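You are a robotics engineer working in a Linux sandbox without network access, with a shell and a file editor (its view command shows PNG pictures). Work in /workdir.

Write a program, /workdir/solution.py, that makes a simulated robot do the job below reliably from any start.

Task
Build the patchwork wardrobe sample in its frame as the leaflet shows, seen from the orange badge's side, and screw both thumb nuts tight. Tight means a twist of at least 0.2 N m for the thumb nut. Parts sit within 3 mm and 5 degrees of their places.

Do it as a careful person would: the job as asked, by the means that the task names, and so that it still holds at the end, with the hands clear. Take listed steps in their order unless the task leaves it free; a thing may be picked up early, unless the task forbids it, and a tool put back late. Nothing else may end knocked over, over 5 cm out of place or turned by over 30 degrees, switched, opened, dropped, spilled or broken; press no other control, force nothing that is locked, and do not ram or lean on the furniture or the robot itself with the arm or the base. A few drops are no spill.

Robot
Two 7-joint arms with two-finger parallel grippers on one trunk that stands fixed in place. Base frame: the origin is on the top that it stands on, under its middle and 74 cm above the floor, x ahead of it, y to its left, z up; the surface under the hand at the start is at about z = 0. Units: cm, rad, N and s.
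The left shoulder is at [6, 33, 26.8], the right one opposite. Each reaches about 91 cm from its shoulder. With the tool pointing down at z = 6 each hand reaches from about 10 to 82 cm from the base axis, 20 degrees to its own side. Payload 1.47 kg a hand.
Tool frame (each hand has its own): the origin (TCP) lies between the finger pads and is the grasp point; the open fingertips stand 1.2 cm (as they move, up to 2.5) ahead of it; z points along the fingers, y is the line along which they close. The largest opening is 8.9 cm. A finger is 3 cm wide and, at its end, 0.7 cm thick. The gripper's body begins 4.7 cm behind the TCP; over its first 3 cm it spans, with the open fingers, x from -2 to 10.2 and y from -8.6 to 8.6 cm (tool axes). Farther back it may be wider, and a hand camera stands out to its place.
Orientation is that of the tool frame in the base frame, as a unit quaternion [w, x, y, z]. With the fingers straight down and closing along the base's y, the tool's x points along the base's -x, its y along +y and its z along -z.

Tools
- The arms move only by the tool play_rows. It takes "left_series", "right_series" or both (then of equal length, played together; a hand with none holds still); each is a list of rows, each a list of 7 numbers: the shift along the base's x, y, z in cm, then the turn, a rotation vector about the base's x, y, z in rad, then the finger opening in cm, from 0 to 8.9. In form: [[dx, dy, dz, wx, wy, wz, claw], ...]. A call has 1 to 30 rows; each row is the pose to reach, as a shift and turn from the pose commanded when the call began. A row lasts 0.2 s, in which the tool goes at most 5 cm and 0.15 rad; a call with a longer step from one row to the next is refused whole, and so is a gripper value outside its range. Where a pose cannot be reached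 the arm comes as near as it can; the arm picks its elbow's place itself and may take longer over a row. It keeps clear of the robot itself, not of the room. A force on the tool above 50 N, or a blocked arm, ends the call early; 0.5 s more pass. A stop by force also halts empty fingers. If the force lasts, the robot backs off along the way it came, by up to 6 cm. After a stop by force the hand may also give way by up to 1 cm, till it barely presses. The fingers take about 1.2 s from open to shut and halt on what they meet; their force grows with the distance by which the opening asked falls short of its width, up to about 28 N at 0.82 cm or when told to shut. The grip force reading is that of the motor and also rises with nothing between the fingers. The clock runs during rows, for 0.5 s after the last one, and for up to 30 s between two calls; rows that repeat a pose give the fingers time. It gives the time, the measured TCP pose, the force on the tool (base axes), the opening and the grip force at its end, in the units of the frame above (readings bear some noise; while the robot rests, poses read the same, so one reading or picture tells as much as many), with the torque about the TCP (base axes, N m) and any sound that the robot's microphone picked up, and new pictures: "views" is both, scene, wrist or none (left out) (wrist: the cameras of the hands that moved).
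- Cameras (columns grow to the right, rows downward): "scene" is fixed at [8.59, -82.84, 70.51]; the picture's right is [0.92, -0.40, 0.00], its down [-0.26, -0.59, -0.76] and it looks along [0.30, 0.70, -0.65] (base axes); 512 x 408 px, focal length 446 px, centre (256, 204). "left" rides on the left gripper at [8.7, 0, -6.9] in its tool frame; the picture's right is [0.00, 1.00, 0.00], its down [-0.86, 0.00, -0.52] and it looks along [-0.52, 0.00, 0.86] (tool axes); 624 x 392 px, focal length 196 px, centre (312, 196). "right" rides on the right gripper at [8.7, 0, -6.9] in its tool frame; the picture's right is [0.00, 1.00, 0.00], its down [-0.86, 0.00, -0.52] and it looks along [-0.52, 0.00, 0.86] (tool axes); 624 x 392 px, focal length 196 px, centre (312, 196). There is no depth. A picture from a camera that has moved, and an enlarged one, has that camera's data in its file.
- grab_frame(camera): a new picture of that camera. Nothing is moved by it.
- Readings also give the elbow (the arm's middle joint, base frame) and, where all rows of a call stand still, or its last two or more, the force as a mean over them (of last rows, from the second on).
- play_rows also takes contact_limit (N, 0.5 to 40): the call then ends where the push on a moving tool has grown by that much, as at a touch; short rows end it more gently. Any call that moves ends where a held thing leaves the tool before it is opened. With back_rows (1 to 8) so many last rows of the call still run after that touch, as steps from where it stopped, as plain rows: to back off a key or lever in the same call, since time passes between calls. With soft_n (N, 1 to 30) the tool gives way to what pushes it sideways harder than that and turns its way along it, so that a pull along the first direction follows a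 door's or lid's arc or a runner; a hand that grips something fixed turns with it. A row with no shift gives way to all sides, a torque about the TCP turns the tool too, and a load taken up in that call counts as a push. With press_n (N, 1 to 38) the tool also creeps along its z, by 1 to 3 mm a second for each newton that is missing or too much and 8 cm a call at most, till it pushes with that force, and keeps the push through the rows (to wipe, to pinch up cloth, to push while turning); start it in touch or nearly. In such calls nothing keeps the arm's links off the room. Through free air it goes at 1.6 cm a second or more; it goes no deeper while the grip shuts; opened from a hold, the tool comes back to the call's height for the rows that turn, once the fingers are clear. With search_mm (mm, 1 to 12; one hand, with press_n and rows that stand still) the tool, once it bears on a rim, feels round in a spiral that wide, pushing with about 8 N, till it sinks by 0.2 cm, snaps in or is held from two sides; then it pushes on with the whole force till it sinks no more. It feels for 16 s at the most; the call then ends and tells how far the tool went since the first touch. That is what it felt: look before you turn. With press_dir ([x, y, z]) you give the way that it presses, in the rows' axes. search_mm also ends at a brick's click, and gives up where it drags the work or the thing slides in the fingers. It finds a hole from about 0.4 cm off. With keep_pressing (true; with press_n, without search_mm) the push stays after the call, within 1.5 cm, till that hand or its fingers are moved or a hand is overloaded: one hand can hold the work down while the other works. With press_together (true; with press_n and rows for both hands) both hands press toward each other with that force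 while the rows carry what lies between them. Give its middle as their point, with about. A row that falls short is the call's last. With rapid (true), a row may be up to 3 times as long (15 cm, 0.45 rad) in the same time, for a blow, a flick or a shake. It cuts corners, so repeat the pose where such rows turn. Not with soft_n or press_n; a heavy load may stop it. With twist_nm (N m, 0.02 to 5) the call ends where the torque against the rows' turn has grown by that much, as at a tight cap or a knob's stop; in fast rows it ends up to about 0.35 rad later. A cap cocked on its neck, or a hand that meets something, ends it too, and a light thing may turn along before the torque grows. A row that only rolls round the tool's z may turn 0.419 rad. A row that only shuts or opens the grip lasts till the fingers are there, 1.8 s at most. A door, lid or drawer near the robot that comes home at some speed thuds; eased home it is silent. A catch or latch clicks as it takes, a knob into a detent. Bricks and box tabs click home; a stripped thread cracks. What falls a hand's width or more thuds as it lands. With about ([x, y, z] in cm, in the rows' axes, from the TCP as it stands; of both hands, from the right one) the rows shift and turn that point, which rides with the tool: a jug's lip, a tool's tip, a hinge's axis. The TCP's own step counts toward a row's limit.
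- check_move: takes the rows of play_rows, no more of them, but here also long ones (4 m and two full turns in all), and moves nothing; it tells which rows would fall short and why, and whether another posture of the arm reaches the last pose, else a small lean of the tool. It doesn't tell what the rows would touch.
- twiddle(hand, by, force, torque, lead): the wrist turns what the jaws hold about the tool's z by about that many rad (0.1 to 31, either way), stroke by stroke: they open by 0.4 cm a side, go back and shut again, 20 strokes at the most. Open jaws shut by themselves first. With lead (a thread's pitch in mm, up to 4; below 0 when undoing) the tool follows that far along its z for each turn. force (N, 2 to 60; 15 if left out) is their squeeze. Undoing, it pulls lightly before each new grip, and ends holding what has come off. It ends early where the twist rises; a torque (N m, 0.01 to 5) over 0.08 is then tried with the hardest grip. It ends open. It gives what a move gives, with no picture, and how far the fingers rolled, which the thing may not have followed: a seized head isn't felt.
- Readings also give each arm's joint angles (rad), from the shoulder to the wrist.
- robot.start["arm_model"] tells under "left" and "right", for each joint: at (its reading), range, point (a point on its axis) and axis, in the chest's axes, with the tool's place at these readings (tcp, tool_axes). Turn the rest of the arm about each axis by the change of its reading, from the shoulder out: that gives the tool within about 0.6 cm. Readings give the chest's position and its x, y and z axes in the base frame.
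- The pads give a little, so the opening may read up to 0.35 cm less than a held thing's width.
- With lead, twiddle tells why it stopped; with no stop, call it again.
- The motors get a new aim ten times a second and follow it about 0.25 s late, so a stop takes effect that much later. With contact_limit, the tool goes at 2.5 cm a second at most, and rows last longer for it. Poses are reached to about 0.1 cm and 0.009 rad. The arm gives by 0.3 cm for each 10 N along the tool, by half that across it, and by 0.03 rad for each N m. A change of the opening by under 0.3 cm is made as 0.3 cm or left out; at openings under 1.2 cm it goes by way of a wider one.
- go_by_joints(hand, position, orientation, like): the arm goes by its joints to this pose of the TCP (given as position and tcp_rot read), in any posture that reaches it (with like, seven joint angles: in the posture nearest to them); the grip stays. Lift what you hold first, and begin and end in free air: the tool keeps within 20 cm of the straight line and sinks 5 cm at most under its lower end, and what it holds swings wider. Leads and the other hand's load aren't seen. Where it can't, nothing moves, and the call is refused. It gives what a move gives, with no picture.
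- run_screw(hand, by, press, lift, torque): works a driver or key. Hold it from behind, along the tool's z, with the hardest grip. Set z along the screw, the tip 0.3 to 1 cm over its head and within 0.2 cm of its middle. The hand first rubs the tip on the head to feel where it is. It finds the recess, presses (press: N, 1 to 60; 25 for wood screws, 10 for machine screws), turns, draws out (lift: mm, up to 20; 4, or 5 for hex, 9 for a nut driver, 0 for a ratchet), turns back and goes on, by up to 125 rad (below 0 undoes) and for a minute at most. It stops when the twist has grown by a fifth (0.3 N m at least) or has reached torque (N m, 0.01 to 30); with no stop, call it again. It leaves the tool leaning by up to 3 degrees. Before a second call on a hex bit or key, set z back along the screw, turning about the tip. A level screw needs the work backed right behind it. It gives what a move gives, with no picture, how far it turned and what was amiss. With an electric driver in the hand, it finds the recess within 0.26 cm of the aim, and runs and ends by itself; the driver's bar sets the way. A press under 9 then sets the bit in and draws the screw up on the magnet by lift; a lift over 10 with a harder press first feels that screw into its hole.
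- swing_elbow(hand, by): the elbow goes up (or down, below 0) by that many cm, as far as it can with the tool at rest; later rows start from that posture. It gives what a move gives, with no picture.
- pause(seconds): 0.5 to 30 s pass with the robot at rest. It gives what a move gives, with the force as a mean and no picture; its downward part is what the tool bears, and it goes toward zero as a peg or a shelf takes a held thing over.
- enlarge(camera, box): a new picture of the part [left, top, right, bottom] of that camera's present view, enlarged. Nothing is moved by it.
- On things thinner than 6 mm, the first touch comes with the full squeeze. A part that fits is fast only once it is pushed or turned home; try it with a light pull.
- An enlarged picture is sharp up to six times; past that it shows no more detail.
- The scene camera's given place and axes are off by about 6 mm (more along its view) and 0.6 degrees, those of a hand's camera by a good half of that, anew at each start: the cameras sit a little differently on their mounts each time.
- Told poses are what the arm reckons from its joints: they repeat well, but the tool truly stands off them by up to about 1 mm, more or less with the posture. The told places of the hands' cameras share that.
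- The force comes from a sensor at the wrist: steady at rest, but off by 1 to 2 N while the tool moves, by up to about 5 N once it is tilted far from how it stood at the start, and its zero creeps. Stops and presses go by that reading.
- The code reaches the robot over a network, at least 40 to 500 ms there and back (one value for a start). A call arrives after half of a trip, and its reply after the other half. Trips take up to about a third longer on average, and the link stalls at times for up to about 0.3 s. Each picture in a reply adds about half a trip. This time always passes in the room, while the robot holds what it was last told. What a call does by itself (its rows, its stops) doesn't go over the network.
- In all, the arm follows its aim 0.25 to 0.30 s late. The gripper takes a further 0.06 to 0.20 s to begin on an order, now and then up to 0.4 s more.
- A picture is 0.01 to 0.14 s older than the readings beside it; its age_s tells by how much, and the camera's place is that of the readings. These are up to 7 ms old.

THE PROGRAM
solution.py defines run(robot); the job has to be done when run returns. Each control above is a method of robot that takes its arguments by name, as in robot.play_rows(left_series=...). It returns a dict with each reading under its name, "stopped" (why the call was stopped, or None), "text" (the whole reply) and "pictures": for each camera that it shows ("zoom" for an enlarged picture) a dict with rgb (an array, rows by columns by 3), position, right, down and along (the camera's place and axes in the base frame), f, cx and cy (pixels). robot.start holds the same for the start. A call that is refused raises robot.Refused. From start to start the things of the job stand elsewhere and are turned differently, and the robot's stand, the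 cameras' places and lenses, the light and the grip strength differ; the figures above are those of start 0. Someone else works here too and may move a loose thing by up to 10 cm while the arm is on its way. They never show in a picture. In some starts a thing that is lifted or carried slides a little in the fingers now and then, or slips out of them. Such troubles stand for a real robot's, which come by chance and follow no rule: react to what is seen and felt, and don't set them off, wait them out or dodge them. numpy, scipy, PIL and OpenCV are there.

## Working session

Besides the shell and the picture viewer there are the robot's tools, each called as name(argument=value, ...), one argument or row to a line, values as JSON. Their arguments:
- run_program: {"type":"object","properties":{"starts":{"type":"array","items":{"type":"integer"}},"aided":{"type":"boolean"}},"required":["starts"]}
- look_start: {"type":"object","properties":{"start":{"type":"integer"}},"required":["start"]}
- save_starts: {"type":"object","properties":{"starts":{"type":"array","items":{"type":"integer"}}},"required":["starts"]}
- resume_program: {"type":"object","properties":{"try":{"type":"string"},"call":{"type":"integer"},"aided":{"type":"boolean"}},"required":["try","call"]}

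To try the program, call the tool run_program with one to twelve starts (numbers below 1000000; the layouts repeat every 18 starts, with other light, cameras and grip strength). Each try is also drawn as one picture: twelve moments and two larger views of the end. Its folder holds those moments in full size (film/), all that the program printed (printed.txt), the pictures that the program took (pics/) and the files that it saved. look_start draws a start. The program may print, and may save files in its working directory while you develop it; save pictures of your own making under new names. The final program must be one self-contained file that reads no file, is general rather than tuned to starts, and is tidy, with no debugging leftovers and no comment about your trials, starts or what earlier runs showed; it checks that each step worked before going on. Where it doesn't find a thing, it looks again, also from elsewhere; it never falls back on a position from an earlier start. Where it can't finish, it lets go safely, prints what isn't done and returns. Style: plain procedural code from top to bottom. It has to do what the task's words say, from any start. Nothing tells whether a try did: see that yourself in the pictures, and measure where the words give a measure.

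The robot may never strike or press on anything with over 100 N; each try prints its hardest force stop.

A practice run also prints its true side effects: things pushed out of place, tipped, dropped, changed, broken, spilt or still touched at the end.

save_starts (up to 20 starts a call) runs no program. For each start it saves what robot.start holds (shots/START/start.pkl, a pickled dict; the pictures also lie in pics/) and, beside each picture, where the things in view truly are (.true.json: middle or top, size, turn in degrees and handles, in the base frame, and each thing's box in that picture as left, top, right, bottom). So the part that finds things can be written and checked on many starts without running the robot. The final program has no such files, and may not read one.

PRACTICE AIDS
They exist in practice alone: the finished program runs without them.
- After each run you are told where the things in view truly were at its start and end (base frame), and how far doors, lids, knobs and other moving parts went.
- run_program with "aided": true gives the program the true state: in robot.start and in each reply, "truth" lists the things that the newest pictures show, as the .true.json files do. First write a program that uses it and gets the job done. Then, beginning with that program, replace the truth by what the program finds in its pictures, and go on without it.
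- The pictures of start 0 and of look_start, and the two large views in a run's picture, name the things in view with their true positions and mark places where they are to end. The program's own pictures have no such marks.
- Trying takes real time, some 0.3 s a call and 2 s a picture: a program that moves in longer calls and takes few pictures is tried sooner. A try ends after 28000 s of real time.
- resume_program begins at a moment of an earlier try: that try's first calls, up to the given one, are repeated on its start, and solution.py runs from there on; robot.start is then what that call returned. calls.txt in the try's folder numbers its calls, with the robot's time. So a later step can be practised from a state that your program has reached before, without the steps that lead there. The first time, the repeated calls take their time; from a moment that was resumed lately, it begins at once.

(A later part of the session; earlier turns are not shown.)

```bash
cd /workdir; cat src/f_survey.py
```

```text
# ---------------------------------------------------------------- finding things

CELL = 0.25
# Top faces against the table's colour, as logarithms: red - green, green - blue, green; and how far these vary.
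COLOURS = {"white": ([0.12, 0.11, 0.53], [0.08, 0.08, 0.2]), "dark": ([0.12, 0.12, -0.12], [0.08, 0.08, 0.2]),
           "red": ([0.39, 0.16, 0.17], [0.08, 0.08, 0.25]), "brown": ([0.36, 0.42, -0.05], [0.08, 0.1, 0.25]),
           "brass": ([0.28, 0.62, 0.3], [0.15, 0.2, 0.35]), "metal": ([0.1, 0.1, 0.5], [0.1, 0.1, 0.3]),
           "black": ([0.14, 0.2, -0.6], [0.12, 0.2, 0.4]), "stand": ([0.13, 0.12, -1.3], [0.08, 0.08, 0.4])}
# The same for the panels' sides, which get less light and do not shine.
SIDE_COLOURS = {"white": [0.16, 0.17, -0.3], "dark": [0.13, 0.1, -0.87], "red": [0.49, 0.26, -0.75],
                "brown": [0.48, 0.5, -1.0]}
SIDE_SPREAD = [0.1, 0.1, 0.25]


def look_round(shift):
    """Enlarged pictures of the whole table, from nine places over each hand's half."""
    pictures = []
    for hand in HANDS:
        park(OTHER[hand])
        relax(hand)
        for radius, azimuth in ((30, 1.6), (30, 0.8), (30, 0), (30, -0.7), (28, -1.3),
                                (52, -0.55), (51, -0.1), (52, 0.35), (52, 0.9)):
            azimuth = SIDE[hand] * (azimuth + shift)
            travel(hand, (around(hand, radius, azimuth, 38.0), pointing_down(azimuth)))
            for box in ([0, 0, 352, 221], [272, 0, 624, 221]):
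                pictures.append(keep_picture(hand, robot.enlarge(camera=hand, box=box)["pictures"]["zoom"]))
    return pictures


def find_badge(pictures):
    """The middle of the orange badge, or None."""
    found = []
    for picture in pictures:
        red, green, blue = np.moveaxis(picture["rgb"].astype(float), 2, 0)
        orange = ((red > 1.5 * green) & (red > 1.8 * blue) & (red > 110)).astype(np.uint8)
        orange = cv2.morphologyEx(orange, cv2.MORPH_CLOSE, np.ones((7, 7), np.uint8))
        for contour in cv2.findContours(orange, cv2.RETR_EXTERNAL, cv2.CHAIN_APPROX_NONE)[0]:
            if len(contour) > 40:
                points = np.float32([on_plane(picture, pixel + 0.5, 1.7)[:2] for pixel in contour[::2, 0]])
                middle, sides, _ = cv2.minAreaRect(points)
                found.append((abs(max(sides) - 14) + 3 * abs(min(sides) - 2), *middle, direction_of(points)))
    return min(found)[1:] if found and min(found)[0] < 3.0 else None


def direction_of(points):
    """The direction square to a row of points that leads away from the robot."""
    x, y = np.linalg.svd(points - points.mean(0), full_matrices=False)[2][1]
    return np.arctan(y / x)


def viewpoint(hand, target, bearing, height):
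    """A pose in reach from which the camera, about that high and towards the bearing, looks at the target."""
    axes = pointing_down(bearing)
    sight = axes @ [-np.sin(0.36), 0, np.cos(0.36)]
    position = target + sight * (height - target[2]) / sight[2] - axes @ CAMERA
    radius, azimuth = polar(hand, position)
    position = around(hand, np.clip(radius, 27, farthest(position[2]) - 6), azimuth, position[2])
    for _ in range(3):
        ray = target - position - axes @ CAMERA
        axes = turn(shortest_turn(sight, ray / np.linalg.norm(ray))) @ pointing_down(bearing)
    return position, axes


def calibrate(hand, badge, pictures):
    """Finds how the hand's camera sits on its mount, and the frame's place as this arm reckons it."""
    def outline(figures, picture):
        return placed(picture.get("shape", base), [*figures[6:8], 0], figures[8])

    def mount(figures, picture):
        return figures[:6]

    base, yaw = frame_base(), badge[2]
    middle = np.r_[badge[:2], 0] + 3 * heading(yaw)
    park(OTHER[hand])
    relax(hand)
    bases, posts = [], []
    for roll in (-2.1, -0.7, 0.7, 2.1):
        travel(hand, viewpoint(hand, middle + 2 * UP, polar(hand, middle)[1] + roll, 41.0))
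        bases += zoom_pictures(hand, placed(cube([-1, 0, 3], [9, 18, 3]), middle, yaw), 4.0)
        for side in (-1, 1):
            box = placed(cube([0, 1.5 * BAY_PITCH * side, POST_TOP], [3, 3, 1]), middle, yaw)
            posts += [dict(picture, shape=post_top(side)) for picture in zoom_pictures(hand, box)]
    spread = np.array([0.4, 0.4, 0.8, 0.008, 0.008, 0.008, 2, 2, 0.1])
    figures, _ = fit_outline(bases, outline, np.r_[np.zeros(6), middle[:2], yaw], spread,
                             [(2.0, 0.4), (1.0, 0.25), (0.4, 0.15)], True, mount)
    figures, _ = fit_outline(bases + posts + [p for p in pictures if p["hand"] == hand], outline, figures, spread,
                             [(1.0, 0.2), (0.5, 0.12), (0.1, 0.1), (0, 0.1)], True, mount)
    share = fit_outline(bases, outline, figures, spread / 100, [(0, 0.15)], True, mount)[1]
    print("CAL", hand, figures.round(3), round(share, 2))  # DEV
    if share > 0.6:
        state["mount"][hand], state["frame"][hand] = figures[:6], (np.r_[figures[6:8], 0], figures[8])
    check(hand in state["frame"], "the frame was not seen clearly")


def view_of(picture, points):
    """Where points fall in a picture, and how well it shows each."""
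    pixels = project(picture, points)
    ray = points - picture["position"]
    distance = np.linalg.norm(ray, axis=-1)
    above_fingers = ray @ picture["told"][:, 1] < 0.13 * ray @ picture["told"][:, 2]
    weight = np.clip(-ray[..., 2] / distance, 0, 1) ** 2 * np.minimum(50 / distance, 1.3) ** 2
    return pixels, (weight * (in_view(picture, pixels) & above_fingers)).astype(np.float32)


def logarithms(rgb):
    """Colours as logarithms; what is burnt out to white is taken to be brighter than it shows."""
    rgb = rgb.astype(np.float32)
    return np.log(rgb + 10) + 0.3 * np.clip((rgb.min(-1, keepdims=True) - 235) / 20, 0, 1)


def seen_from_above(picture, points):
    """The picture's colours at a grid of points, and how well it shows each."""
    pixels, weight = view_of(picture, points)
    return logarithms(sample(picture["rgb"].astype(np.float32), pixels)), weight


def edge_field(pictures, grid):
    """How well the pictures agree on edges in the grid's plane, as doubled directions in complex numbers."""
    total, weights = np.zeros(grid.shape[:2], np.complex64), np.full(grid.shape[:2], 0.6)
    for picture in pictures:
        rows, columns = np.nonzero(seen_from_above(picture, grid[::8, ::8])[1] > 0.05)
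        if len(rows):
            part = np.s_[8 * rows.min():8 * rows.max() + 8, 8 * columns.min():8 * columns.max() + 8]
            colours, weight = seen_from_above(picture, grid[part])
            doubled = ((cv2.Scharr(colours, -1, 0, 1) + 1j * cv2.Scharr(colours, -1, 1, 0)) ** 2).sum(2)
            total[part] += weight * doubled / (cv2.dilate(np.abs(doubled), np.ones((3, 3))) + 3.0)
            weights[part] += weight
    return total / weights


def face_pattern(length, width):
    """Strokes with weights: where a top face has edges, and where it has none."""
    x, y = length / 2, width / 2
    if length == width < 3:
        pieces = [(ring(0, 0, 0, x - 0.03), 1.0), (ring(0, 0, 0, x + 0.8), -0.3)]
    elif length == width:
        pieces = [(oblong(-x, x, -y, y, 0, CELL), 1.0)]
    else:
        pieces = [(strokes([[-x, 0, 0], [x, 0, 0]], CELL), -0.35)]
        for s in (-1, 1):
            pieces += [(strokes([[-x, s * y, 0], [x, s * y, 0]], CELL), 0.35),
                       (strokes([[s * x, -0.7 * y, 0], [s * x, 0.7 * y, 0]], 0.2), 0.15)]
            pieces += [(strokes([[t * (x + 0.5), s * y, 0], [t * (x + 2), s * y, 0]], CELL), -0.08) for t in (-1, 1)]
    return np.concatenate([p for p, _ in pieces]), np.concatenate([np.full(len(p), w / len(p)) for p, w in pieces])


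def best_matches(field, grid, length, width, bonus):
    """The likeliest places (score, position, angle) of a top face in the edge field."""
    shape, weights = face_pattern(length, width)
    spectrum = fft.fft2(field.astype(np.complex64))
    best, best_angle = np.full(field.shape, -9.0), np.zeros(field.shape)
    for angle in np.arange(0, np.pi if length > width else np.pi / 2, 0.5 / length):
        ends = placed(shape, 0, angle)[..., :2]
        corner, rest = np.divmod(ends.mean(1) / CELL, 1)
        along = ends[:, 1] - ends[:, 0]
        wanted = -weights * np.exp(2j * np.arctan2(along[:, 1], along[:, 0]))
        kernel = np.zeros(field.shape, np.complex64)
        for step in ([0, 0], [0, 1], [1, 0], [1, 1]):
            np.add.at(kernel, tuple((corner + step).astype(int).T), wanted * np.abs(1 - rest - step).prod(1))
        score = fft.ifft2(spectrum * np.conj(fft.fft2(kernel))).real
        best_angle[score > best] = angle
        best = np.maximum(best, score)
    best += bonus
    peaks = zip(*np.nonzero(best == ndimage.maximum_filter(best, 9)))
    return [(best[at], grid[at].astype(float), best_angle[at]) for at in sorted(peaks, key=lambda at: -best[at])[:25]]


def face_colour(pictures, faces, percentile):
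    """The colour, against the table's, of faces that are each given as (points, outward direction)."""
    values = []
    for picture, (points, outward) in product(pictures, faces):
        ray = picture["position"] - points.mean(0)
        if ray @ outward > 0.25 * np.linalg.norm(ray):
            colours, weight = seen_from_above(picture, points[None])
            values += list(colours[weight > 0.15] - state["table"][picture["hand"]])
    red, green, blue = np.percentile(values, percentile, axis=0) if values else (9, 0, 9)
    return np.array([red - green, green - blue, green])


def off_colours(pictures, kind, points, angle):
    """How ill each colour suits a part whose top has these points; a panel's sides count too, as its top may shine."""
    top = face_colour(pictures, [(points, UP)], 25)
    odd = {name: np.linalg.norm((top - usual) / spread) for name, (usual, spread) in COLOURS.items()}
    if kind not in PANELS:
        return {name: max(value - 1, 0) for name, value in odd.items()}
    outwards = heading(angle + np.pi / 2), heading(angle - np.pi / 2)
    side = face_colour(pictures, [(points + 0.5 * outward - UP, outward) for outward in outwards], 50)
    odd = {name: (min(odd[name], 4) + min(np.linalg.norm((side - usual) / SIDE_SPREAD), 5)) / 2
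           for name, usual in SIDE_COLOURS.items()}
    return {name: max(value - 1, 0) + 3 * (value - min(odd.values())) for name, value in odd.items()}


def looks_bare(colours):
    """Whether colours, taken against the table's, are those of the table."""
    return (colours @ [-1, 0, 1] > -0.17) & (np.abs(colours[..., 1] + 0.05) < 0.45)


def bare_table(pictures, grid):
    """The share of the views that show bare table at each point of the grid, and the table's colour in each camera."""
    views = [(picture["hand"], *seen_from_above(picture, grid)) for picture in pictures]
    table = {}
    for hand in HANDS:
        colours = np.concatenate([c[w > 0.1] for h, c, w in views if h == hand])
        blueness = colours[:, 2] - colours[:, 0]
        table[hand] = np.median(colours[blueness > np.percentile(blueness, 30)], axis=0)
    bare = sum(w * looks_bare(c - table[h]) for h, c, w in views)
    return bare / (0.02 + sum(w for _, _, w in views)), table


def dark_squares(pictures, grid, table):
    """How much each point of the grid looks like the middle of a stile's dark stand."""
    views = [(table[picture["hand"]], *seen_from_above(picture, grid)) for picture in pictures]
    dark = sum(w * (c[..., 1] < usual[1] - 0.8) for usual, c, w in views) / (0.02 + sum(w for _, _, w in views))
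    return ndimage.uniform_filter(dark, int(5 / CELL) + 1) - ndimage.uniform_filter(dark, int(11 / CELL) + 1)


def find_easel(bare, grid):
    """Boxes that step up the leaflet's easel, whose front edge is sought on the table behind the frame."""
    corners = cv2.convexHull(cv2.findNonZero(np.uint8(ndimage.binary_opening(bare > 0.6, np.ones((9, 9))))))
    covered = (1 - bare) * cv2.fillConvexPoly(np.zeros_like(bare), corners, 1)
    found = []
    for yaw in np.arange(-0.5, 0.5, 0.04):
        x, y, _ = np.moveaxis((grid[:101, :101] - grid[50, 50]) @ turn(yaw * UP), 2, 0)
        inside = (abs(x - 4) < 4) & (abs(y) < 21)
        rim = (abs(x - 2.5) < 5.5) & (abs(y) < 24) & ~inside
        score = cv2.filter2D(covered, -1, inside / inside.sum() - rim / rim.sum(), borderType=cv2.BORDER_CONSTANT)
        score *= grid[..., 0] > state["frame"]["right"][0][0] + 5
        found.append((score.max(), yaw, *grid.reshape(-1, 3)[score.argmax()]))
    _, yaw, *front = max(found)
    return [(front + 9.5 * heading(yaw) + EASEL_TOP * (rise + 1 / 6) * UP, yaw, 9.5 * (1 - rise), 21.0)
            for rise in np.arange(6) / 6]


def apart(one, other):
    """Whether two faces lie far enough from each other to be those of two things."""
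    lines = [placed(np.linspace([-0.5, 0, 0], [0.5, 0, 0], 20) * (thing["face"][0] - thing["face"][1]),
                    thing["position"], thing["angle"])[:, :2] for thing in (one, other)]
    return np.linalg.norm(lines[0][:, None] - lines[1], axis=2).min() > 0.4 * (1 + one["face"][1] + other["face"][1])


def resting_ways(kind):
    """How a part may be met: (length and width of the face that shows, its height, how it rests)."""
    length, width, height = SIZE[kind]
    if kind == "stile":
        return [((6.0, 6.0), STAND_FLOOR, "stand")]
    return [((length, width), height, "table")] + [((length, width), height + RACK_FLOOR, "rack")] * (kind in PANELS)


def in_robot(position):
    return np.hypot(*position[:2]) < 5.0 or any(polar(hand, position)[0] < 6.5 for hand in HANDS)


def could_be_there(position):
    """Whether a further part may be at this place: not in the frame, the easel, the robot or what is known already."""
    taken = [frame_box(4.5, 20.0)] + state["easel"][:1] + [(p, 0.0, 4.0, 4.0) for p, _ in state["empty stands"]]
    taken += [box_round(part["kind"], part["pose"]) for part in state["parts"]]
    return clearance(position[None] * [1, 1, 0], taken) > 0 and not in_robot(position)


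def table_grid(cell):
    """Points that cover the table round the frame, row by row."""
    across = np.arange(-64, 64, cell) + state["frame"]["right"][0][1]
    return np.float32(np.meshgrid(np.arange(-10, 80, cell), across, [0], indexing="ij"))[..., 0].transpose(1, 2, 0)


def on_map(field, points):
    """The values of a map of the table at these points."""
    corner = [-10, state["frame"]["right"][0][1] - 64]
    return ndimage.map_coordinates(field, ((points[:, :2] - corner) / (2 * CELL)).T, output=float, order=1)


def open_table(points):
    """How far the bare table reaches round each point."""
    return on_map(state["room"], points)


def map_table(pictures):
    """Notes the table's colour and far edge, the easel, and where the table is bare; forgets parts that have gone."""
    grid = table_grid(2 * CELL)
    state["bare"], state["table"] = bare_table(pictures, grid)
    state["easel"] = find_easel(state["bare"], grid)
    state["room"] = ndimage.distance_transform_edt(np.pad(state["bare"][1:-1, 1:-1] > 0.4, 1)) * 2 * CELL
    state["far edge"] = grid[ndimage.binary_opening(state["bare"] > 0.5, np.ones((9, 9)))][:, 0].max()
    state["free spots"] = grid[::6, ::6][state["room"][::6, ::6] > 5.0]
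    for part in state["parts"]:
        corners = corners_of(part["kind"], part["pose"], -0.25)
        lowest = corners[corners[:, 2] < 0.6]
        if len(lowest) > 3 and on_map(state["bare"], np.linspace(lowest, lowest[::-1], 5).reshape(-1, 3)).mean() > 0.7:
            print("!GONE", part["kind"], part["pose"][0].round())  # DEV
            forget(part)


def find_parts(pictures, wanted, least=0.2):
    """Those of the wanted parts, each given as (kind, colour), that stand as they were laid out."""
    grid, bare, table = table_grid(CELL), state["bare"], state["table"]
    wide = np.float32(ndimage.binary_opening(bare < 0.25, np.ones((9, 9))))
    plainly_bare = np.maximum(on_map(bare, grid.reshape(-1, 3)) - 0.5, 0).reshape(grid.shape[:2])
    choices = []
    for kind in {kind for kind, _ in wanted}:
        for (length, width), height, rest in resting_ways(kind):
            level = grid + np.float32(height * UP)
            inside = np.linspace([-0.4 * length, 0, 0], [0.4 * length, 0, 0], 9)
            if length == width:
                inside = ring(0, 0, 0, 0.3 * length)[:, 0]
            outside = oblong(-length / 2 - 1, length / 2 + 1, -width / 2 - 1.6, width / 2 + 1.6, 0, 1.0)[:, 0]
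            bonus = 0.6 * dark_squares(pictures, level, table) - 0.05 if rest == "stand" else -0.5 * plainly_bare
            for score, position, angle in best_matches(edge_field(pictures, level), level, length, width, bonus):
                if not could_be_there(position):
                    continue
                points = placed(inside, position, angle)
                if rest == "rack":
                    doubt = 0.6 - on_map(wide, points).mean()
                else:
                    around_it = on_map(bare, placed(outside, position, angle)).mean()
                    doubt = max(0.55 - around_it, on_map(bare, points).mean() - 0.5)
                odd = off_colours(pictures, kind, points, angle)
                for name in {name for k, name in wanted if k == kind}:
                    left = score - max(doubt, 0) - 0.1 * odd["stand" if rest == "stand" else name]
                    choices.append(dict(kind=kind, colour=name, position=position, angle=angle, rest=rest,
                                        face=(length, width), score=left))
                    choices[-1]["dev"] = (round(float(doubt), 2), round(float(odd[name]), 1))  # DEV
    parts, missing = [], list(wanted)
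    for part in sorted(choices, key=lambda part: -part["score"]):
        name = part["kind"], part["colour"]
        if part["score"] > least and name in missing and all(apart(part, other) for other in parts):
            missing.remove(name)
            parts.append(part)
    state["choices"] = choices  # DEV
    for part in parts:
        part["pose"] = part["position"] + SIZE["stile"][2] * (part["rest"] == "stand") * UP, turn(part["angle"] * UP)
    return parts
```

```bash
cd /workdir; cat src/g_plan.py
```

```text
# ---------------------------------------------------------------- planning

FINGERTIP = 2.49    # ahead of the TCP, with the fingers nearly shut
HOVER = 9.0
GRIP_DEPTH = {"stile": 3.6, "strip": 0.95, "rail": 1.08, "nut": 1.15, **dict.fromkeys(PANELS, 1.2)}


def fingertip(gap):
    """How far the fingertips stand ahead of the TCP; they swing back as they open."""
    return np.sqrt(5.5 ** 2 - (max(gap, 1.0) / 2 - 0.9) ** 2) - 3.0


def grip_on(kind, offset=None, lean=0.0, twist=0.0, face=np.eye(3), shallow=0.0):
    """How to take a part over one of its faces, with the tool's pose in the part's axes as it comes and once it holds.

    Bars are taken off their middle, so that the camera clears the stiles. The closing jaws undo a twist.
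    """
    offset = 1.2 * (kind in BARS) if offset is None else offset
    _, width, height = np.abs(SIZE[kind] @ face)
    top = height / 2 * face[:, 2] - SIZE[kind][2] / 2 * UP, face
    depth = min(GRIP_DEPTH[kind], height - 0.2 - 1.5 * abs(np.sin(lean))) - shallow
    tip, axes = np.array([offset, 0, -depth]), turn([0, lean, 0]) @ pointing_down(0)
    return dict(width=width, opening=width + (2.2 if kind == "stile" else 1.4) + 3.3 * abs(twist) - 1.5 * shallow,
                coming=compose(top, backed((tip, turn(twist * UP) @ axes), fingertip(width))),
                holding=compose(top, backed((tip, axes), fingertip(width))), by_top=face[2, 2] > 0.9,
                depth=GRIP_DEPTH[kind], cost=2 * abs(lean) + 4 * abs(twist) + 0.1 * abs(offset) + 8 * shallow)


def in_frame(hand, point, angle=0.0):
    """A pose given in the frame's own axes, as this hand reckons it."""
    middle, yaw = state["frame"][hand]
    return placed(np.array(point, float), middle, yaw), turn((yaw + angle) * UP)


def frame_box(half_depth, half_length, height=STUD_TOP, y=0.0):
    return in_frame("right", [0, y, height])[0], state["frame"]["right"][1], half_depth, half_length


def box_round(kind, pose):
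    """The upright box round a part: (middle of its top, angle, half length, half width)."""
    spans = pose[1][:2] * SIZE[kind]
    angle = np.arctan2(*spans[::-1, np.linalg.norm(spans, axis=0).argmax()])
    corners = placed(corners_of(kind, pose), 0, -angle)
    low, high = corners.min(0), corners.max(0)
    top = placed(np.r_[(low + high)[:2] / 2, high[2] + (kind == "stile")], 0, angle)
    return top, angle, *(high - low)[:2] / 2


def filled_up_to(bay):
    return SILL + sum(SIZE[kind][2] for kind, _, where in state["done"] if kind in BARS and where == bay)


def obstacles(*without):
    """Upright boxes for all that stands on the table, but for these parts."""
    stiles = [side for kind, _, side in state["done"] if kind == "stile"]
    boxes = [frame_box(4.5, 20.0, 1.6), frame_box(1.2, 19.0, 21.8 if ("rail", "metal", 0) in state["done"] else SILL)]
    boxes += [frame_box(0.5, 5.5, filled_up_to(bay), bay * BAY_PITCH) for bay in (-1, 0, 1)]
    boxes += [frame_box(1.0, 1.0, STUD_TOP + 0.5, y * BAY_PITCH / 2) for y in (-3, 3, *stiles)]
    boxes += [(SHOULDER[hand] + 3 * UP, angle, 4.5, 2.6) for hand in HANDS for angle in np.arange(3) * np.pi / 3]
    boxes += [(11 * UP, 0.0, 4.5, 4.5), (60 * UP, 0.0, 2.5, 2.5), *state["easel"]]
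    boxes += [(np.array([state["far edge"] + 11.5, 0, 90]), 0.0, 10.0, 150.0)]
    boxes += [(np.r_[position[:2], 3.5], 0.0, 3.0, 3.0) for position, _ in state["empty stands"]]
    parts = [part for part in state["parts"] if all(part is not other for other in without)]
    return boxes + [box_round(part["kind"], part["pose"]) for part in parts]


def clearance(points, boxes):
    """The least distance from points to upright boxes."""
    least = np.inf
    for top, angle, *half in boxes:
        local = (points[points[:, 2] < top[2] + 4] - top) @ turn(angle * UP)
        beyond = np.c_[np.abs(local[:, :2]) - half, local[:, 2]]
        distance = np.linalg.norm(np.maximum(beyond, 0), axis=1) + np.minimum(beyond.max(1), 0)
        least = distance.min(initial=least)
    return least


def hand_shape(opening):
    """Points on the fingers, the gripper, the camera and the wrist, in the tool's axes."""
    rises, tip = np.arange(0, 7.3, 1.2), fingertip(opening - 1.4)
    widths = opening / 2 + np.minimum(0.7 + 0.45 * rises, 4.15)
    layers = [oblong(-1.5, 1.5, -width, width, tip - rise, 1.6) for rise, width in zip(rises, widths)]
    layers += [oblong(-x, x, -5.2, 5.2, z, 1.8) for x, z in ((2, -4.7), (2.5, -7), (3.75, -9.5), (3.75, -12))]
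    layers += [oblong(2, 10.4, -2.2, 2.2, z, 1.8) for z in (-4.7, -7, -9)]
    layers += [ring(0, 0, z, 4.4) for z in np.arange(-14.5, -30, -2.5)]
    return np.concatenate(layers)[:, 0]


def part_shape(kind):
    """Points on a part's sides, in its own axes."""
    length, width, height = SIZE[kind]
    levels = np.linspace(-height, 0, int(height / 2) + 2)
    return np.concatenate([oblong(-length / 2, length / 2, -width / 2, width / 2, z, 1.5)[:, 0] for z in levels])


def arm_underside(hand, pose):
    """Points along the underside of the forearm and the wrist, with the elbow up."""
    elbow, wrist = elbow_when_up(hand, pose), wrist_centre(hand, *pose)
    line = strokes([(elbow + wrist) / 2, wrist, backed(pose, 24.7)[0]], 2.0)[:, 0]
    shell = np.concatenate([lattice([(-2, 2), (-2, 2), [-4.8]]), ring(0, 0, -2, 5.8)[:, 0]])
    return (line[:, None] + shell).reshape(-1, 3)


def room_along(hand, poses, shape, boxes):
    """How near the arm, with this shape at its end, comes to the boxes on its way through the poses."""
    points = [np.concatenate([posed(shape, pose), arm_underside(hand, pose)]) for pose in poses]
    return clearance(np.concatenate(points), boxes)


def cost_to_reach(hand, pose, opening, boxes):
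    """A price for bringing the open hand to a pose on the table; infinite where it cannot be done."""
    if pose[1][2, 2] > -0.5 or not (in_reach(hand, *pose) and in_reach(hand, *backed(pose, HOVER))):
        return np.inf
    hover, shape = backed(pose, HOVER), hand_shape(opening)
    room = room_along(hand, [pose], shape, boxes) if posed(shape, pose)[:, 2].min() > 0.05 else 0
    if room > 0.15:
        way = straight([pose, hover], 3.0) + swing(hand, way_up(hand, hover, 33.0))[::2]
        room = min(room, room_along(hand, way, shape, boxes))
    return 1 / min(room, 3.0) + strain(hand, pose) if room > 0.15 else np.inf


def strain(hand, pose):
    """A price for working very near or very far."""
    return ((np.linalg.norm(wrist_centre(hand, *pose) - SHOULDER[hand]) - 39) / 25) ** 4


def pose_of(part, turned):
    return part["pose"][0], part["pose"][1] @ turn(turned * UP)


def pick_pose(way):
    return compose(pose_of(way["part"], way["turned"]), way["coming"])


def cost_of_failures(hand, pose):
    """A price for trying again what went wrong before."""
    same = [np.linalg.norm(pose[0] - position) < 1.5 and np.linalg.norm(pose[1] - axes) < 0.3
            for failed, (position, axes) in state["failed"] if failed == hand]
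    return 0.3 * bool(same) + (0, 4, np.inf)[min(sum(same), 2)]


def ways_to_take(part, grips):
    """All ways in which a part can be picked up, the best first; none if it lies low and has defeated two grips."""
    if part.get("failed grips", 0) > 1 and (part["rest"] == "fallen" or part["kind"] == "nut"):
        return []
    boxes, ways = obstacles(part), []
    for hand in HANDS:
        for turned in np.arange(0, 6.2, np.pi / 4 if part["kind"] == "nut" else np.pi):
            for grip in grips:
                way = dict(grip, hand=hand, part=part, turned=turned)
                pick = pick_pose(way)
                way["cost"] += cost_to_reach(hand, pick, grip["opening"], boxes) + cost_of_failures(hand, pick)
                ways.append(way)
    return sorted((way for way in ways if way["cost"] < np.inf), key=lambda way: way["cost"])


def seats(hand, step):
    """The poses that a step's part may take in the frame; in a side bay, the camera keeps away from the post."""
    kind, _, bay = step
    if kind == "stile":
        return [in_frame(hand, [0, bay * BAY_PITCH / 2, STILE_TOP], angle) for angle in (0, np.pi)]
    if kind == "rail":
        return [in_frame(hand, [0, 0, POST_TOP + SIZE[kind][2]], side * np.pi / 2) for side in (-1, 1)]
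    if kind == "nut":
        top = [0, 1.5 * BAY_PITCH * bay, STUD_TOP + 0.85]
        return [in_frame(hand, top, polar(hand, in_frame(hand, top)[0])[1])]
    top = [0, bay * BAY_PITCH, filled_up_to(bay) + SIZE[kind][2]]
    return [in_frame(hand, top, side * np.pi / 2) for side in (-1, 1) if side != bay]


def before_seat(way, seat):
    """The tool's poses on the last of the way to a seat: well clear of the frame, then just beside it."""
    hand, kind = way["hand"], way["part"]["kind"]
    height = STILE_TOP + 7 if kind == "stile" else STUD_TOP + SIZE[kind][2] + (3.0 if kind == "nut" else 2.0)
    position, axes = compose((np.r_[seat[0][:2], height], seat[1]), way["holding"])
    front = -heading(state["frame"][hand][1])
    axes = turn(-0.3 * np.sign(wrist_roll(hand, position, axes)) * (kind == "stile") * UP) @ axes
    turned = turn(-0.3 * np.sign(wrist_roll(hand, position, axes)) * (kind != "rail") * UP) @ axes
    for distance in (10.0, 6.5, -5.0):
        clear = position + distance * front, turned
        if in_reach(hand, *clear) and strain(hand, clear) < 0.6:
            break
    return [clear, (position + 3.0 * front, axes)]


def carrying_height(way):
    """How high the tool goes so that the part clears the easel."""
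    corners = corners_of(way["part"]["kind"], inverse(way["holding"]))
    return EASEL_TOP + 1.5 + corners[:, 2].max()


def way_to_seat(way, seat):
    poses = before_seat(way, seat)
    return route(way["hand"], backed(pick_pose(way), HOVER), poses[0], carrying_height(way)) + poses[1:]


def cost_to_carry(way, seat):
    """A price for carrying a part, taken in this way, to a seat."""
    hand, part, poses = way["hand"], way["part"], way_to_seat(way, seat)
    ends = before_seat(way, seat) + [compose(seat, way["holding"])]
    if not all(in_reach(hand, *pose) for pose in ends):
        return np.inf
    room = room_along(hand, poses, posed(part_shape(part["kind"]), inverse(way["holding"])), obstacles(part))
    twist = abs(wrist_roll(hand, *poses[0]) - wrist_roll(hand, *poses[-1]))
    return 0.5 / min(room, 1.5) + 0.03 * twist + strain(hand, poses[-1]) if room > 0.3 else np.inf


def twists_for(part):
    """How far the jaws may come askew: a bar on the open table turns with them."""
    return (0, 0.3, -0.3) if part["rest"] == "table" and part["kind"] in BARS else (0,)


def direct_plans(step, part):
    """All ways to take a part straight to its seat."""
    plans = [dict(way, cost=way["cost"] + cost_to_carry(way, seat), step=step, seat=seat, then=set_in)
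             for way in ways_to_take(part, [grip_on(step[0], twist=twist) for twist in twists_for(part)])
             for seat in seats(way["hand"], step)]
    return [plan for plan in plans if plan["cost"] < np.inf]


def free_poses(part, axes):
    """Poses with these axes, turned to any side, in which a part rests on open table; the handiest first."""
    boxes, shape = obstacles(part), part_shape(part["kind"]) @ axes.T
    middle = np.r_[shape.mean(0)[:2], shape[:, 2].min()]
    for spot in sorted(state["free spots"], key=lambda spot: max(abs(polar(hand, spot)[0] - 42) for hand in HANDS)):
        for angle in np.arange(4) * np.pi / 4:
            points = placed(shape - middle, spot, angle)
            if open_table(points).min() > 1.5 and clearance(points, boxes) > 3.5:
                yield placed(-middle, spot, angle), turn(angle * UP) @ axes


def handy_poses(part, step):
    """Free poses from which an upright part can go straight to its seat."""
    return (pose for pose in free_poses(part, np.eye(3))
            if any(plan["cost"] < 2 for plan in direct_plans(step, dict(part, pose=pose, rest="table"))))


def places_to_put(way, poses):
    """Those of the poses, or the same turned half round, in which a part taken in this way can be set down."""
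    boxes, shape = obstacles(way["part"]), posed(hand_shape(way["opening"]), way["holding"])
    for position, axes in poses:
        middle = corners_of(way["part"]["kind"], (position, axes)).mean(0) * [1, 1, 0]
        for pose in ((position, axes), (placed(position - middle, middle, np.pi), turn(np.pi * UP) @ axes)):
            pose = shifted(pose, max(0.1 - posed(shape, pose)[:, 2].min(), 0) * UP)
            tool = compose(pose, way["holding"])
            if cost_of_failures(way["hand"], tool) < 4 and cost_to_reach(way["hand"], tool, way["opening"], boxes) < 1.5:
                yield pose


def can_take(way, *further):
    """Asks the robot whether the hand gets to a part and on through further poses, with the other hand out of its way."""
    hand, pick = way["hand"], pick_pose(way)
    park(OTHER[hand])
    there = route(hand, state["aim"][hand], backed(pick, HOVER), 33.0)
    return can_follow(hand, there + [pick]) and (not further or can_follow(hand, there + list(further)))


def parts_for(step):
    return [part for part in state["parts"] if (part["kind"], part["colour"]) == step[:2]]


def plan_direct(steps):
    """The best plan for any of these steps, or None."""
    plans = [plan for step in steps for part in parts_for(step) for plan in direct_plans(step, part)]
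    for plan in sorted(plans, key=lambda plan: plan["cost"]):
        if can_take(plan, *way_to_seat(plan, plan["seat"])):
            return plan
    return None


def plan_detour(step, part):
    """A plan to move an upright part that cannot go straight to its seat to a handier spot, or None."""
    if step[0] == "stile" or part["pose"][1][2, 2] < 0.8:
        return None
    grips = [grip_on(step[0], offset, lean, twist) for offset in ((1.2, -3.5, 3.5) if step[0] in BARS else (0,))
             for lean in (0, 0.35, -0.35, 0.6, -0.6, 0.85, -0.85) for twist in twists_for(part)]
    ways = ways_to_take(part, grips)
    poses = list(islice(handy_poses(part, step), 20)) if ways else []
    for way in ways:
        if any(places_to_put(way, poses)) and can_take(way):
            return dict(way, step=step, then=put_down)
    return None
```

```bash
cd /workdir; cat src/h_handle.py src/i_build.py
```

```text
# ---------------------------------------------------------------- picking up and putting down

def measure_part(hand, part, turned):
    """Sets a part's pose by what the hovering hand sees of it; tells whether it shows where it should."""
    def outline(figures, picture):
        return placed(shape, figures[:3], figures[3])

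    kind, shape, (position, axes) = part["kind"], part_top(part["kind"]), part["pose"]
    length, width, height = SIZE[kind]
    if part["rest"] == "fallen":
        pictures = zoom_pictures(hand, corners_of(kind, part["pose"], 1.0))
        pose, share = fit_pose(pictures, kind, part["pose"], [0.3, 0.3, 0.05], 0.02)
        print("PART fallen", kind, (pose[0] - position).round(2), turn_vector(pose[1] @ axes.T).round(2), round(share, 2))  # DEV
        if share > 0.45:
            part["pose"] = pose
        return share > 0.3
    box = cube([0, 0, -height / 2 * (kind in BARS)], [min(length, 15) + 2, width + 2, height * (kind in BARS)])
    pictures = zoom_pictures(hand, posed(box, part["pose"]))
    if kind == "stile":
        guesses = [(STAND_FLOOR + height, "stand", quarter) for quarter in (0, np.pi / 2)]
    else:
        guesses = [(top, rest, 0) for _, top, rest in resting_ways(kind)]
    angle = np.arctan2(axes[1, 0], axes[0, 0]) + turned
    fits = [(*fit_outline(pictures, outline, [*position[:2], top, angle + quarter], [1, 1, 0.05, 0.1],
                          [(0.8, 0.25), *FINE], kind == "nut"), top, rest) for top, rest, quarter in guesses]
    figures, share, top, rest = max(fits, key=lambda fit: fit[1] + 0.25 * (fit[3] == part["rest"]))
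    print("PART", kind, (figures - [*position, angle]).round(2), np.round([f[1] for f in fits], 2), rest)  # DEV
    if share > 0.6:
        part.update(pose=(np.r_[figures[:2], top], turn((figures[3] - turned) * UP)), rest=rest)
    return share > (0.45 if np.linalg.norm(figures[:2] - position[:2]) < 0.15 else 0.6)


def aim_at(plan):
    """Comes down over the plan's part, measuring it on the way; tells whether the plan still fits.

    From close by, a fallen part may be hidden by what it lies against.
    """
    hand, part, before = plan["hand"], plan["part"], pick_pose(plan)
    state["claw"][hand] = plan["opening"]
    travel(hand, backed(before, HOVER))
    for gap, may_be_hidden in ((2.0, False), (1.0, part["rest"] == "fallen")):
        if not (measure_part(hand, part, plan["turned"]) or may_be_hidden):
            state["lost"] = part, before[0]
            state["missed"].append((part["kind"], part["pose"]))
            raise Trouble(f"the {part['kind']} is not where it was seen")
        if np.linalg.norm(turn_vector(pick_pose(plan)[1] @ before[1].T)) > 0.3:
            return False
        stopped = move(hand, *backed(pick_pose(plan), gap + plan["depth"]), contact_limit=8.0)
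        check(not stopped, f"the hand met something on its way to the {part['kind']}")
    return True


def holds_part():
    held = state["held"]
    return abs(finger_gap(held["hand"]) - held["width"]) < 0.4


def check_grip():
    check(holds_part(), f"the {state['held']['part']['kind']} is not in the fingers")


def forget(part):
    state["parts"] = [other for other in state["parts"] if other is not part]


def pick_up(plan):
    """Takes the part and lifts it; notes how it should sit in the hand."""
    hand, part, kind, pick = plan["hand"], plan["part"], plan["part"]["kind"], pick_pose(plan)
    part["failed grips"] = part.get("failed grips", 0) + 1
    check(descend(hand, pick, 6.0)[0] < 0.3, f"the fingers met something on their way to the {kind}")
    set_claw(hand, 0.0)
    state["held"], state["lost"] = dict(plan, pose=inverse(plan["holding"])), (part, pick[0])
    print("  gap", finger_gap(hand), plan["width"])  # DEV
    if finger_gap(hand) < 0.4:
        state["missed"].append((kind, part["pose"]))
    check_grip()
    forget(part)
    part["failed grips"] = 0
    if kind in ("strip", "stile"):
        other_width = sum(sorted(SIZE[kind])[:2]) - plan["width"]
        if abs(finger_gap(hand) - other_width) < 0.4 * abs(plan["width"] - other_width):
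            quarter = turn(np.pi / 2 * np.eye(3)[np.argmax(SIZE[kind])])
            state["parts"].append(noted(part, with_axes(kind, part["pose"], part["pose"][1] @ quarter)))
            state["lost"] = None
            let_go(HOVER)
            raise Trouble(f"the {kind} lies on another side than it seemed")
    if part["rest"] == "stand":
        state["empty stands"].append(part["pose"])
    lifted = shifted(pick, 3.5 * UP)
    stopped = play(hand, straight([state["aim"][hand], lifted], 0.9) + straight([lifted, backed(pick, HOVER)], 2.5))
    check(not stopped, f"the {kind} did not come up: {stopped}")


def descend(hand, pose, limit, beyond=0.0):
    """Feels its way down to a pose, slowly at the end; gives how far above it the tool stopped, and if by a touch."""
    near = shifted(pose, 0.5 * UP)
    poses = straight([state["aim"][hand], near], 0.5, 0.03) + straight([near, shifted(pose, -beyond * UP)], 0.13)
    stopped = play(hand, poses + poses[-1:], contact_limit=limit)
    print("  down", round(measured(hand)[0][2] - pose[0][2], 2), (measured(hand)[0] - pose[0])[:2].round(2), state["reply"][hand + "_wrist_force"], stopped and stopped[:70])  # DEV
    return measured(hand)[0][2] - pose[0][2], bool(stopped)


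def pictures_of_held(poses):
    """Enlarged pictures of the held part, with the tool in each of the poses."""
    held, pictures = state["held"], []
    hand, kind = held["hand"], held["part"]["kind"]
    length, width, height = SIZE[kind]
    boxes = [cube([0, 0, -height / 2 - 0.3], [min(length, 14) + 1, width + 1, height + 2])]
    if kind == "stile":
        boxes = [cube([0, 0, -0.8], [3, 3, 4.6]), cube([0, 0, -16], [3.5, 3, 10])]
    for pose in poses:
        stopped = move(hand, *pose) if np.linalg.norm(pose[0] - state["aim"][hand][0]) > 0.3 else None
        check(not stopped, f"the {kind} was stopped on its way: {stopped}")
        check_grip()
        pictures += [dict(picture, tool=measured(hand)) for box in boxes
                     for picture in zoom_pictures(hand, posed(box, compose(measured(hand), held["pose"])))]
    return pictures


def measure_held(poses):
    """Finds how the part sits between the fingers, where it may have slid or tipped; tells if it shows clearly."""
    def sitting(figures):
        return compose((figures[:3] + tip, turn(figures[3:])), shifted(held["pose"], -tip))

    def outline(figures, picture):
        return posed(shape, compose(picture["tool"], sitting(figures)))

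    def fit(slide, pitch, leeway):
        return fit_outline(pictures, outline, [0, 0, slide, 0, pitch, 0],
                           [0.4, 0.15, 0.06 * leeway, 0.008, 0.01 * leeway, 0.008], [(0.4, 0.25), *FINE], kind == "nut")

    held, tip = state["held"], 2.0 * UP
    kind, pictures = held["part"]["kind"], pictures_of_held(poses)
    shape = part_in_hand(kind)
    figures, share = fit(0, 0, 1)
    first = share  # DEV
    if share < 0.9:
        depth, tilt = FINGERTIP - held["pose"][0][2], 0.035 if kind == "stile" else 0.11
        fits = [fit(slide, step * tilt, 5) for slide in np.arange(depth - GRIP_DEPTH[kind], depth - 0.2, 0.45)
                for step in range(-3, 4)]
        figures, share = max([(figures, share + 0.1), *fits], key=lambda found: found[1])
    print("HELD", kind, figures.round(3), round(first, 2), round(share, 2))  # DEV
    if share > 0.7:
        held["pose"] = sitting(figures)
    return share > 0.7


def tool_for(pose):
    """The tool's pose that brings the held part to this pose."""
    return compose(pose, inverse(state["held"]["pose"]))


def carry(pose):
    """Takes the held part high over everything, until the tool is in this pose."""
    travel(state["held"]["hand"], pose, carrying_height(state["held"]))
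    check_grip()


def can_carry(*poses):
    hand = state["held"]["hand"]
    return can_follow(hand, route(hand, state["aim"][hand], poses[0], carrying_height(state["held"])) + list(poses))


def let_go(rise):
    """Opens the fingers and draws them back."""
    held, state["held"] = state["held"], None
    set_claw(held["hand"], held["opening"])
    move(held["hand"], *backed(state["aim"][held["hand"]], rise))


def lower_onto_table(poses):
    """Sets the held part down in the first of the poses that the hand gets to; gives that pose.

    A part that has tipped in the fingers touches early, and is levelled by a firmer push.
    """
    held = state["held"]
    pose = next((pose for pose in places_to_put(held, poses)
                 if can_carry(tool_for(shifted(pose, HOVER * UP)), tool_for(pose))), None)
    check(pose, f"there is no room to put the {held['part']['kind']} down")
    state["trying"] = held["hand"], tool_for(pose)
    carry(tool_for(shifted(pose, HOVER * UP)))
    if held["by_top"] and abs(held["holding"][1][0, 2]) < 0.1:
        measure_held([state["aim"][held["hand"]]])
    move(held["hand"], *tool_for(shifted(pose, 4 * UP)), contact_limit=6.0)
    left, _ = descend(held["hand"], tool_for(pose), 4.0, 0.3)
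    if 0.5 < left < 4.5:
        left, _ = descend(held["hand"], tool_for(pose), 14.0)
    check(left < 1.0, "the way down to the table is blocked")
    check_grip()
    let_go(HOVER)
    return pose


def put_down(plan):
    """Stands the held part upright on a handy spot."""
    pose = lower_onto_table(chain(handy_poses(plan["part"], plan["step"]), free_poses(plan["part"], np.eye(3))))
    state["parts"].append(dict(plan["part"], pose=pose, rest="table"))
    state["lost"] = None


# ---------------------------------------------------------------- building

LOWEST_IN_BAY = 11.0    # below this height of the TCP the camera would meet the stile
NUT_RUN = 37.0          # how far a nut turns from the top of its stud down to the rail
DIP = 0.17              # the tilt with which a bar's first end enters its groove


def measure_frame(hand, shape, box):
    """How far a piece of the frame, given in the frame's axes, is from where it is expected; and how well it shows."""
    def outline(figures, picture):
        return posed(shape, frame) + [*figures, 0]

    frame = in_frame(hand, [0, 0, 0])
    pictures = zoom_pictures(hand, posed(box, frame))
    figures, share = fit_outline(pictures, outline, [0, 0], [0.3, 0.3], [(0.4, 0.1), (0.1, 0.07), (0, 0.07)])
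    print("FRAME", figures.round(2), round(share, 2))  # DEV
    return np.r_[figures, 0], share


def upright_shift(hand, number):
    """How far the top of a post (-3, 3) or stile (-1, 1) stands from where it is expected."""
    top = np.array([0, number * BAY_PITCH / 2, STILE_TOP])
    shape = post_top(np.sign(number)) if abs(number) == 3 else part_top("stile") + top
    shift, share = measure_frame(hand, shape, cube(top, [3, 3, 1]))
    check(share > 0.5, "the top of an upright is not seen where it belongs")
    return shift


def camera_side(hand, seat):
    """1 if the camera stands out to the frame's left when a part is in this seat, -1 if to its right."""
    return round(seat[1][:, 0] @ heading(state["frame"][hand][1] + np.pi / 2))


def true_seat(plan):
    """Measures the held part and, from just beside the frame, where its seat really is."""
    hand, seat, (kind, _, bay) = plan["hand"], plan["seat"], plan["step"]
    poses = before_seat(plan, seat)
    check(measure_held(poses) or measure_held(poses), f"the {kind} is not seen clearly in the hand")
    if kind == "stile":
        shift, share = measure_frame(hand, frame_base(), cube([0, bay * BAY_PITCH / 2, SILL], [4, 5, 0]))
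    elif kind == "nut":
        top = np.array([0, 1.5 * BAY_PITCH * bay, STUD_TOP])
        shift, share = measure_frame(hand, ring(*top, 0.21), cube(top, [2, 2, 2]))
    else:
        shift, share = upright_shift(hand, 2 * bay + camera_side(hand, seat)), 1.0
    return shifted(seat, shift * (share > 0.45))


def feel_in(find_seat, rise, step):
    """Lowers the held part from this high onto its seat; where it misses, measures again and tries round about."""
    hand, kind = state["held"]["hand"], state["held"]["part"]["kind"]
    near, far = ([step * size * heading(angle) for angle in np.arange(count) * 2 * np.pi / count]
                 for size, count in ((1, 6), (1.8, 10)))
    for shifts in ([0], [0, *near[::2]], [0, *near[1::2]], far[::2], far[1::2]):
        seat = find_seat()
        for shift in shifts:
            settle(hand, tool_for(shifted(seat, shift + rise * UP)))
            above = state["aim"][hand]
            touched = play(hand, straight([above, shifted(above, -(rise + 0.6) * UP)], 0.2), contact_limit=5.0)
            left = measured(hand)[0][2] - tool_for(seat)[0][2]
            print("  feel", np.round(shift, 2), round(left, 2), state["reply"][hand + "_wrist_force"], bool(touched))  # DEV
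            check_grip()
            if touched and abs(left) < 0.35:
                return
            move(hand, *above)
        move(hand, *shifted(above, 2 * UP))
    raise Trouble(f"the {kind} did not go home")


def slide_in(seat):
    """Dips a bar's end under the camera into its groove, pushes it home there, levels the bar and slides it down.

    Tells whether the bar was felt to stand on its seat; the lowest ones glide the last of the way by themselves.
    """
    def dipped(gap, height, tilt):
        axes = seat[1] @ turn([0, tilt, 0])
        return tool_for((web - gap * along + height * UP - axes @ corner, axes))

    hand, kind = state["held"]["hand"], state["held"]["part"]["kind"]
    along, corner = seat[1][:, 0], np.array([SIZE[kind][0] / 2, 0, -SIZE[kind][2]])
    web = seat[0] * [1, 1, 0] + 5.56 * along
    home = tool_for(seat)
    short = max(LOWEST_IN_BAY - home[0][2], 0)
    move(hand, *dipped(0.2, STUD_TOP + 0.3, DIP))
    check_grip()
    dip = (straight([state["aim"][hand], dipped(0.2, 21.0, DIP)], 0.5)
           + straight([dipped(0.2, 21.0, DIP), dipped(0.2, 19.9, DIP)], 0.2))
    level = straight([dip[-1], dipped(-0.04, 19.9, 0.07), dipped(-0.07, 19.9, 0), dipped(0.06, 19.3, 0)], 0.2, 0.02)
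    stopped = play(hand, dip, contact_limit=5.0) or play(hand, level, contact_limit=15.0)
    print("  level", state["reply"][hand + "_wrist_force"], stopped)  # DEV
    check(not stopped, f"the {kind} did not enter its grooves")
    left, _ = descend(hand, shifted(home, short * UP), 8.0, 0 if short else 0.25)
    check(left < 0.9, f"the {kind} stuck on its way down")
    return not short and abs(left) < 0.15 and holds_part()


def tighten(hand, seat):
    """Lets go of the nut on its stud, takes it anew and runs it down until the wrist feels it tight."""
    centre, opening = compose(measured(hand), state["held"]["pose"])[0], state["held"]["opening"]
    let_go(0)
    grip, rolled, stopped = np.r_[centre[:2], seat[0][2] + FINGERTIP - GRIP_DEPTH["nut"]], 0.0, None
    while rolled < 2 * NUT_RUN and not stopped:
        settle(hand, (grip - 0.1 * min(rolled, NUT_RUN) / (2 * np.pi) * UP, eased_wrist(hand, 0.8)))
        state["reply"] = robot.twiddle(hand=hand, by=13.0, force=15.0, torque=0.3, lead=1.0)
        state["aim"][hand], state["claw"][hand] = measured(hand), opening
        rolled, stopped = rolled + state["reply"]["fingers rolled"], state["reply"]["stopped"]
        print("  twiddle", stopped and stopped[-20:], measured(hand)[0], round(rolled, 1), state["reply"][hand + "_joint angles"], state["reply"][hand + "_elbow"])  # DEV
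    move(hand, *backed(state["aim"][hand], HOVER))
    move(hand, state["aim"][hand][0], eased_wrist(hand, 0.8))
    check("torque asked for" in (stopped or "") and rolled > NUT_RUN / 2, "the nut did not come tight on the rail")


def is_seated(hand, kind, seat):
    """Looks from the front whether a bar's top edges lie as low as they should."""
    def outline(figures, picture):
        return posed(edges, shifted(seat, figures[0] * UP))

    edges = np.concatenate([strokes([[-1.2, y, 0], [4, y, 0]], 0.5) for y in (BEVEL - 0.5, 0.5 - BEVEL)])
    position, axes = state["aim"][hand]
    above = np.r_[position[:2], max(position[2], 28.0)]
    beside = np.r_[compose(seat, grip_on(kind)["holding"])[0][:2], 28.0] - 10 * heading(state["frame"][hand][1])
    play(hand, straight([(position, axes), (above, axes), (beside, seat[1] @ pointing_down(0))], 2.5))
    pictures = zoom_pictures(hand, posed(cube([1.4, 0, 0], [6.2, 3, 1]), seat))
    (rise,), share = fit_outline(pictures, outline, [0], [0.3], [(0.15, 0.15), (0, 0.15)])
    print("SEATED", round(rise, 2), round(share, 2))  # DEV
    return share > 0.6 and abs(rise) < 0.5


def press_down(hand, kind, seat):
    """Pushes a bar that may have stuck in its grooves down with the shut fingers."""
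    position, axes = compose(seat, backed((0.8 * heading(0), pointing_down(0)), FINGERTIP))
    state["claw"][hand] = 0.0
    move(hand, np.r_[state["aim"][hand][0][:2], 32.0])
    move(hand, np.r_[position[:2], 32.0], axes)
    descend(hand, (np.r_[position[:2], max(position[2], LOWEST_IN_BAY)], axes), 12.0, 0.2)
    move(hand, np.r_[position[:2], 32.0])
    state["claw"][hand] = grip_on(kind)["opening"]


def set_in(plan):
    """Brings the held part into its seat in the frame."""
    hand, seat, (kind, _, bay) = plan["hand"], plan["seat"], plan["step"]
    carry(before_seat(plan, seat)[0])
    if kind == "nut":
        feel_in(lambda: true_seat(plan), 1.2, 0.11)
        tighten(hand, seat)
    elif kind == "stile":
        feel_in(lambda: true_seat(plan), 2.7, 0.13)
        let_go(HOVER)
        upright_shift(hand, bay)
    elif kind == "rail":
        feel_in(lambda: true_seat(plan), STUD_TOP - POST_TOP + 0.4, 0.13)
        let_go(HOVER)
    else:
        seat = true_seat(plan)
        try:
            felt = slide_in(seat)
        except Trouble:
            felt = False
            if holds_part():
                raise
        let_go(max(28.0 - state["aim"][hand][0][2], 0))
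        if not (felt or is_seated(hand, kind, seat)):
            press_down(hand, kind, seat)
            check(is_seated(hand, kind, seat), f"the {kind} is not in its seat")
    state["done"].append(plan["step"])
    state["seated"].append((kind, seat))
    state.update(lost=None, failed=[], tries=0)
```

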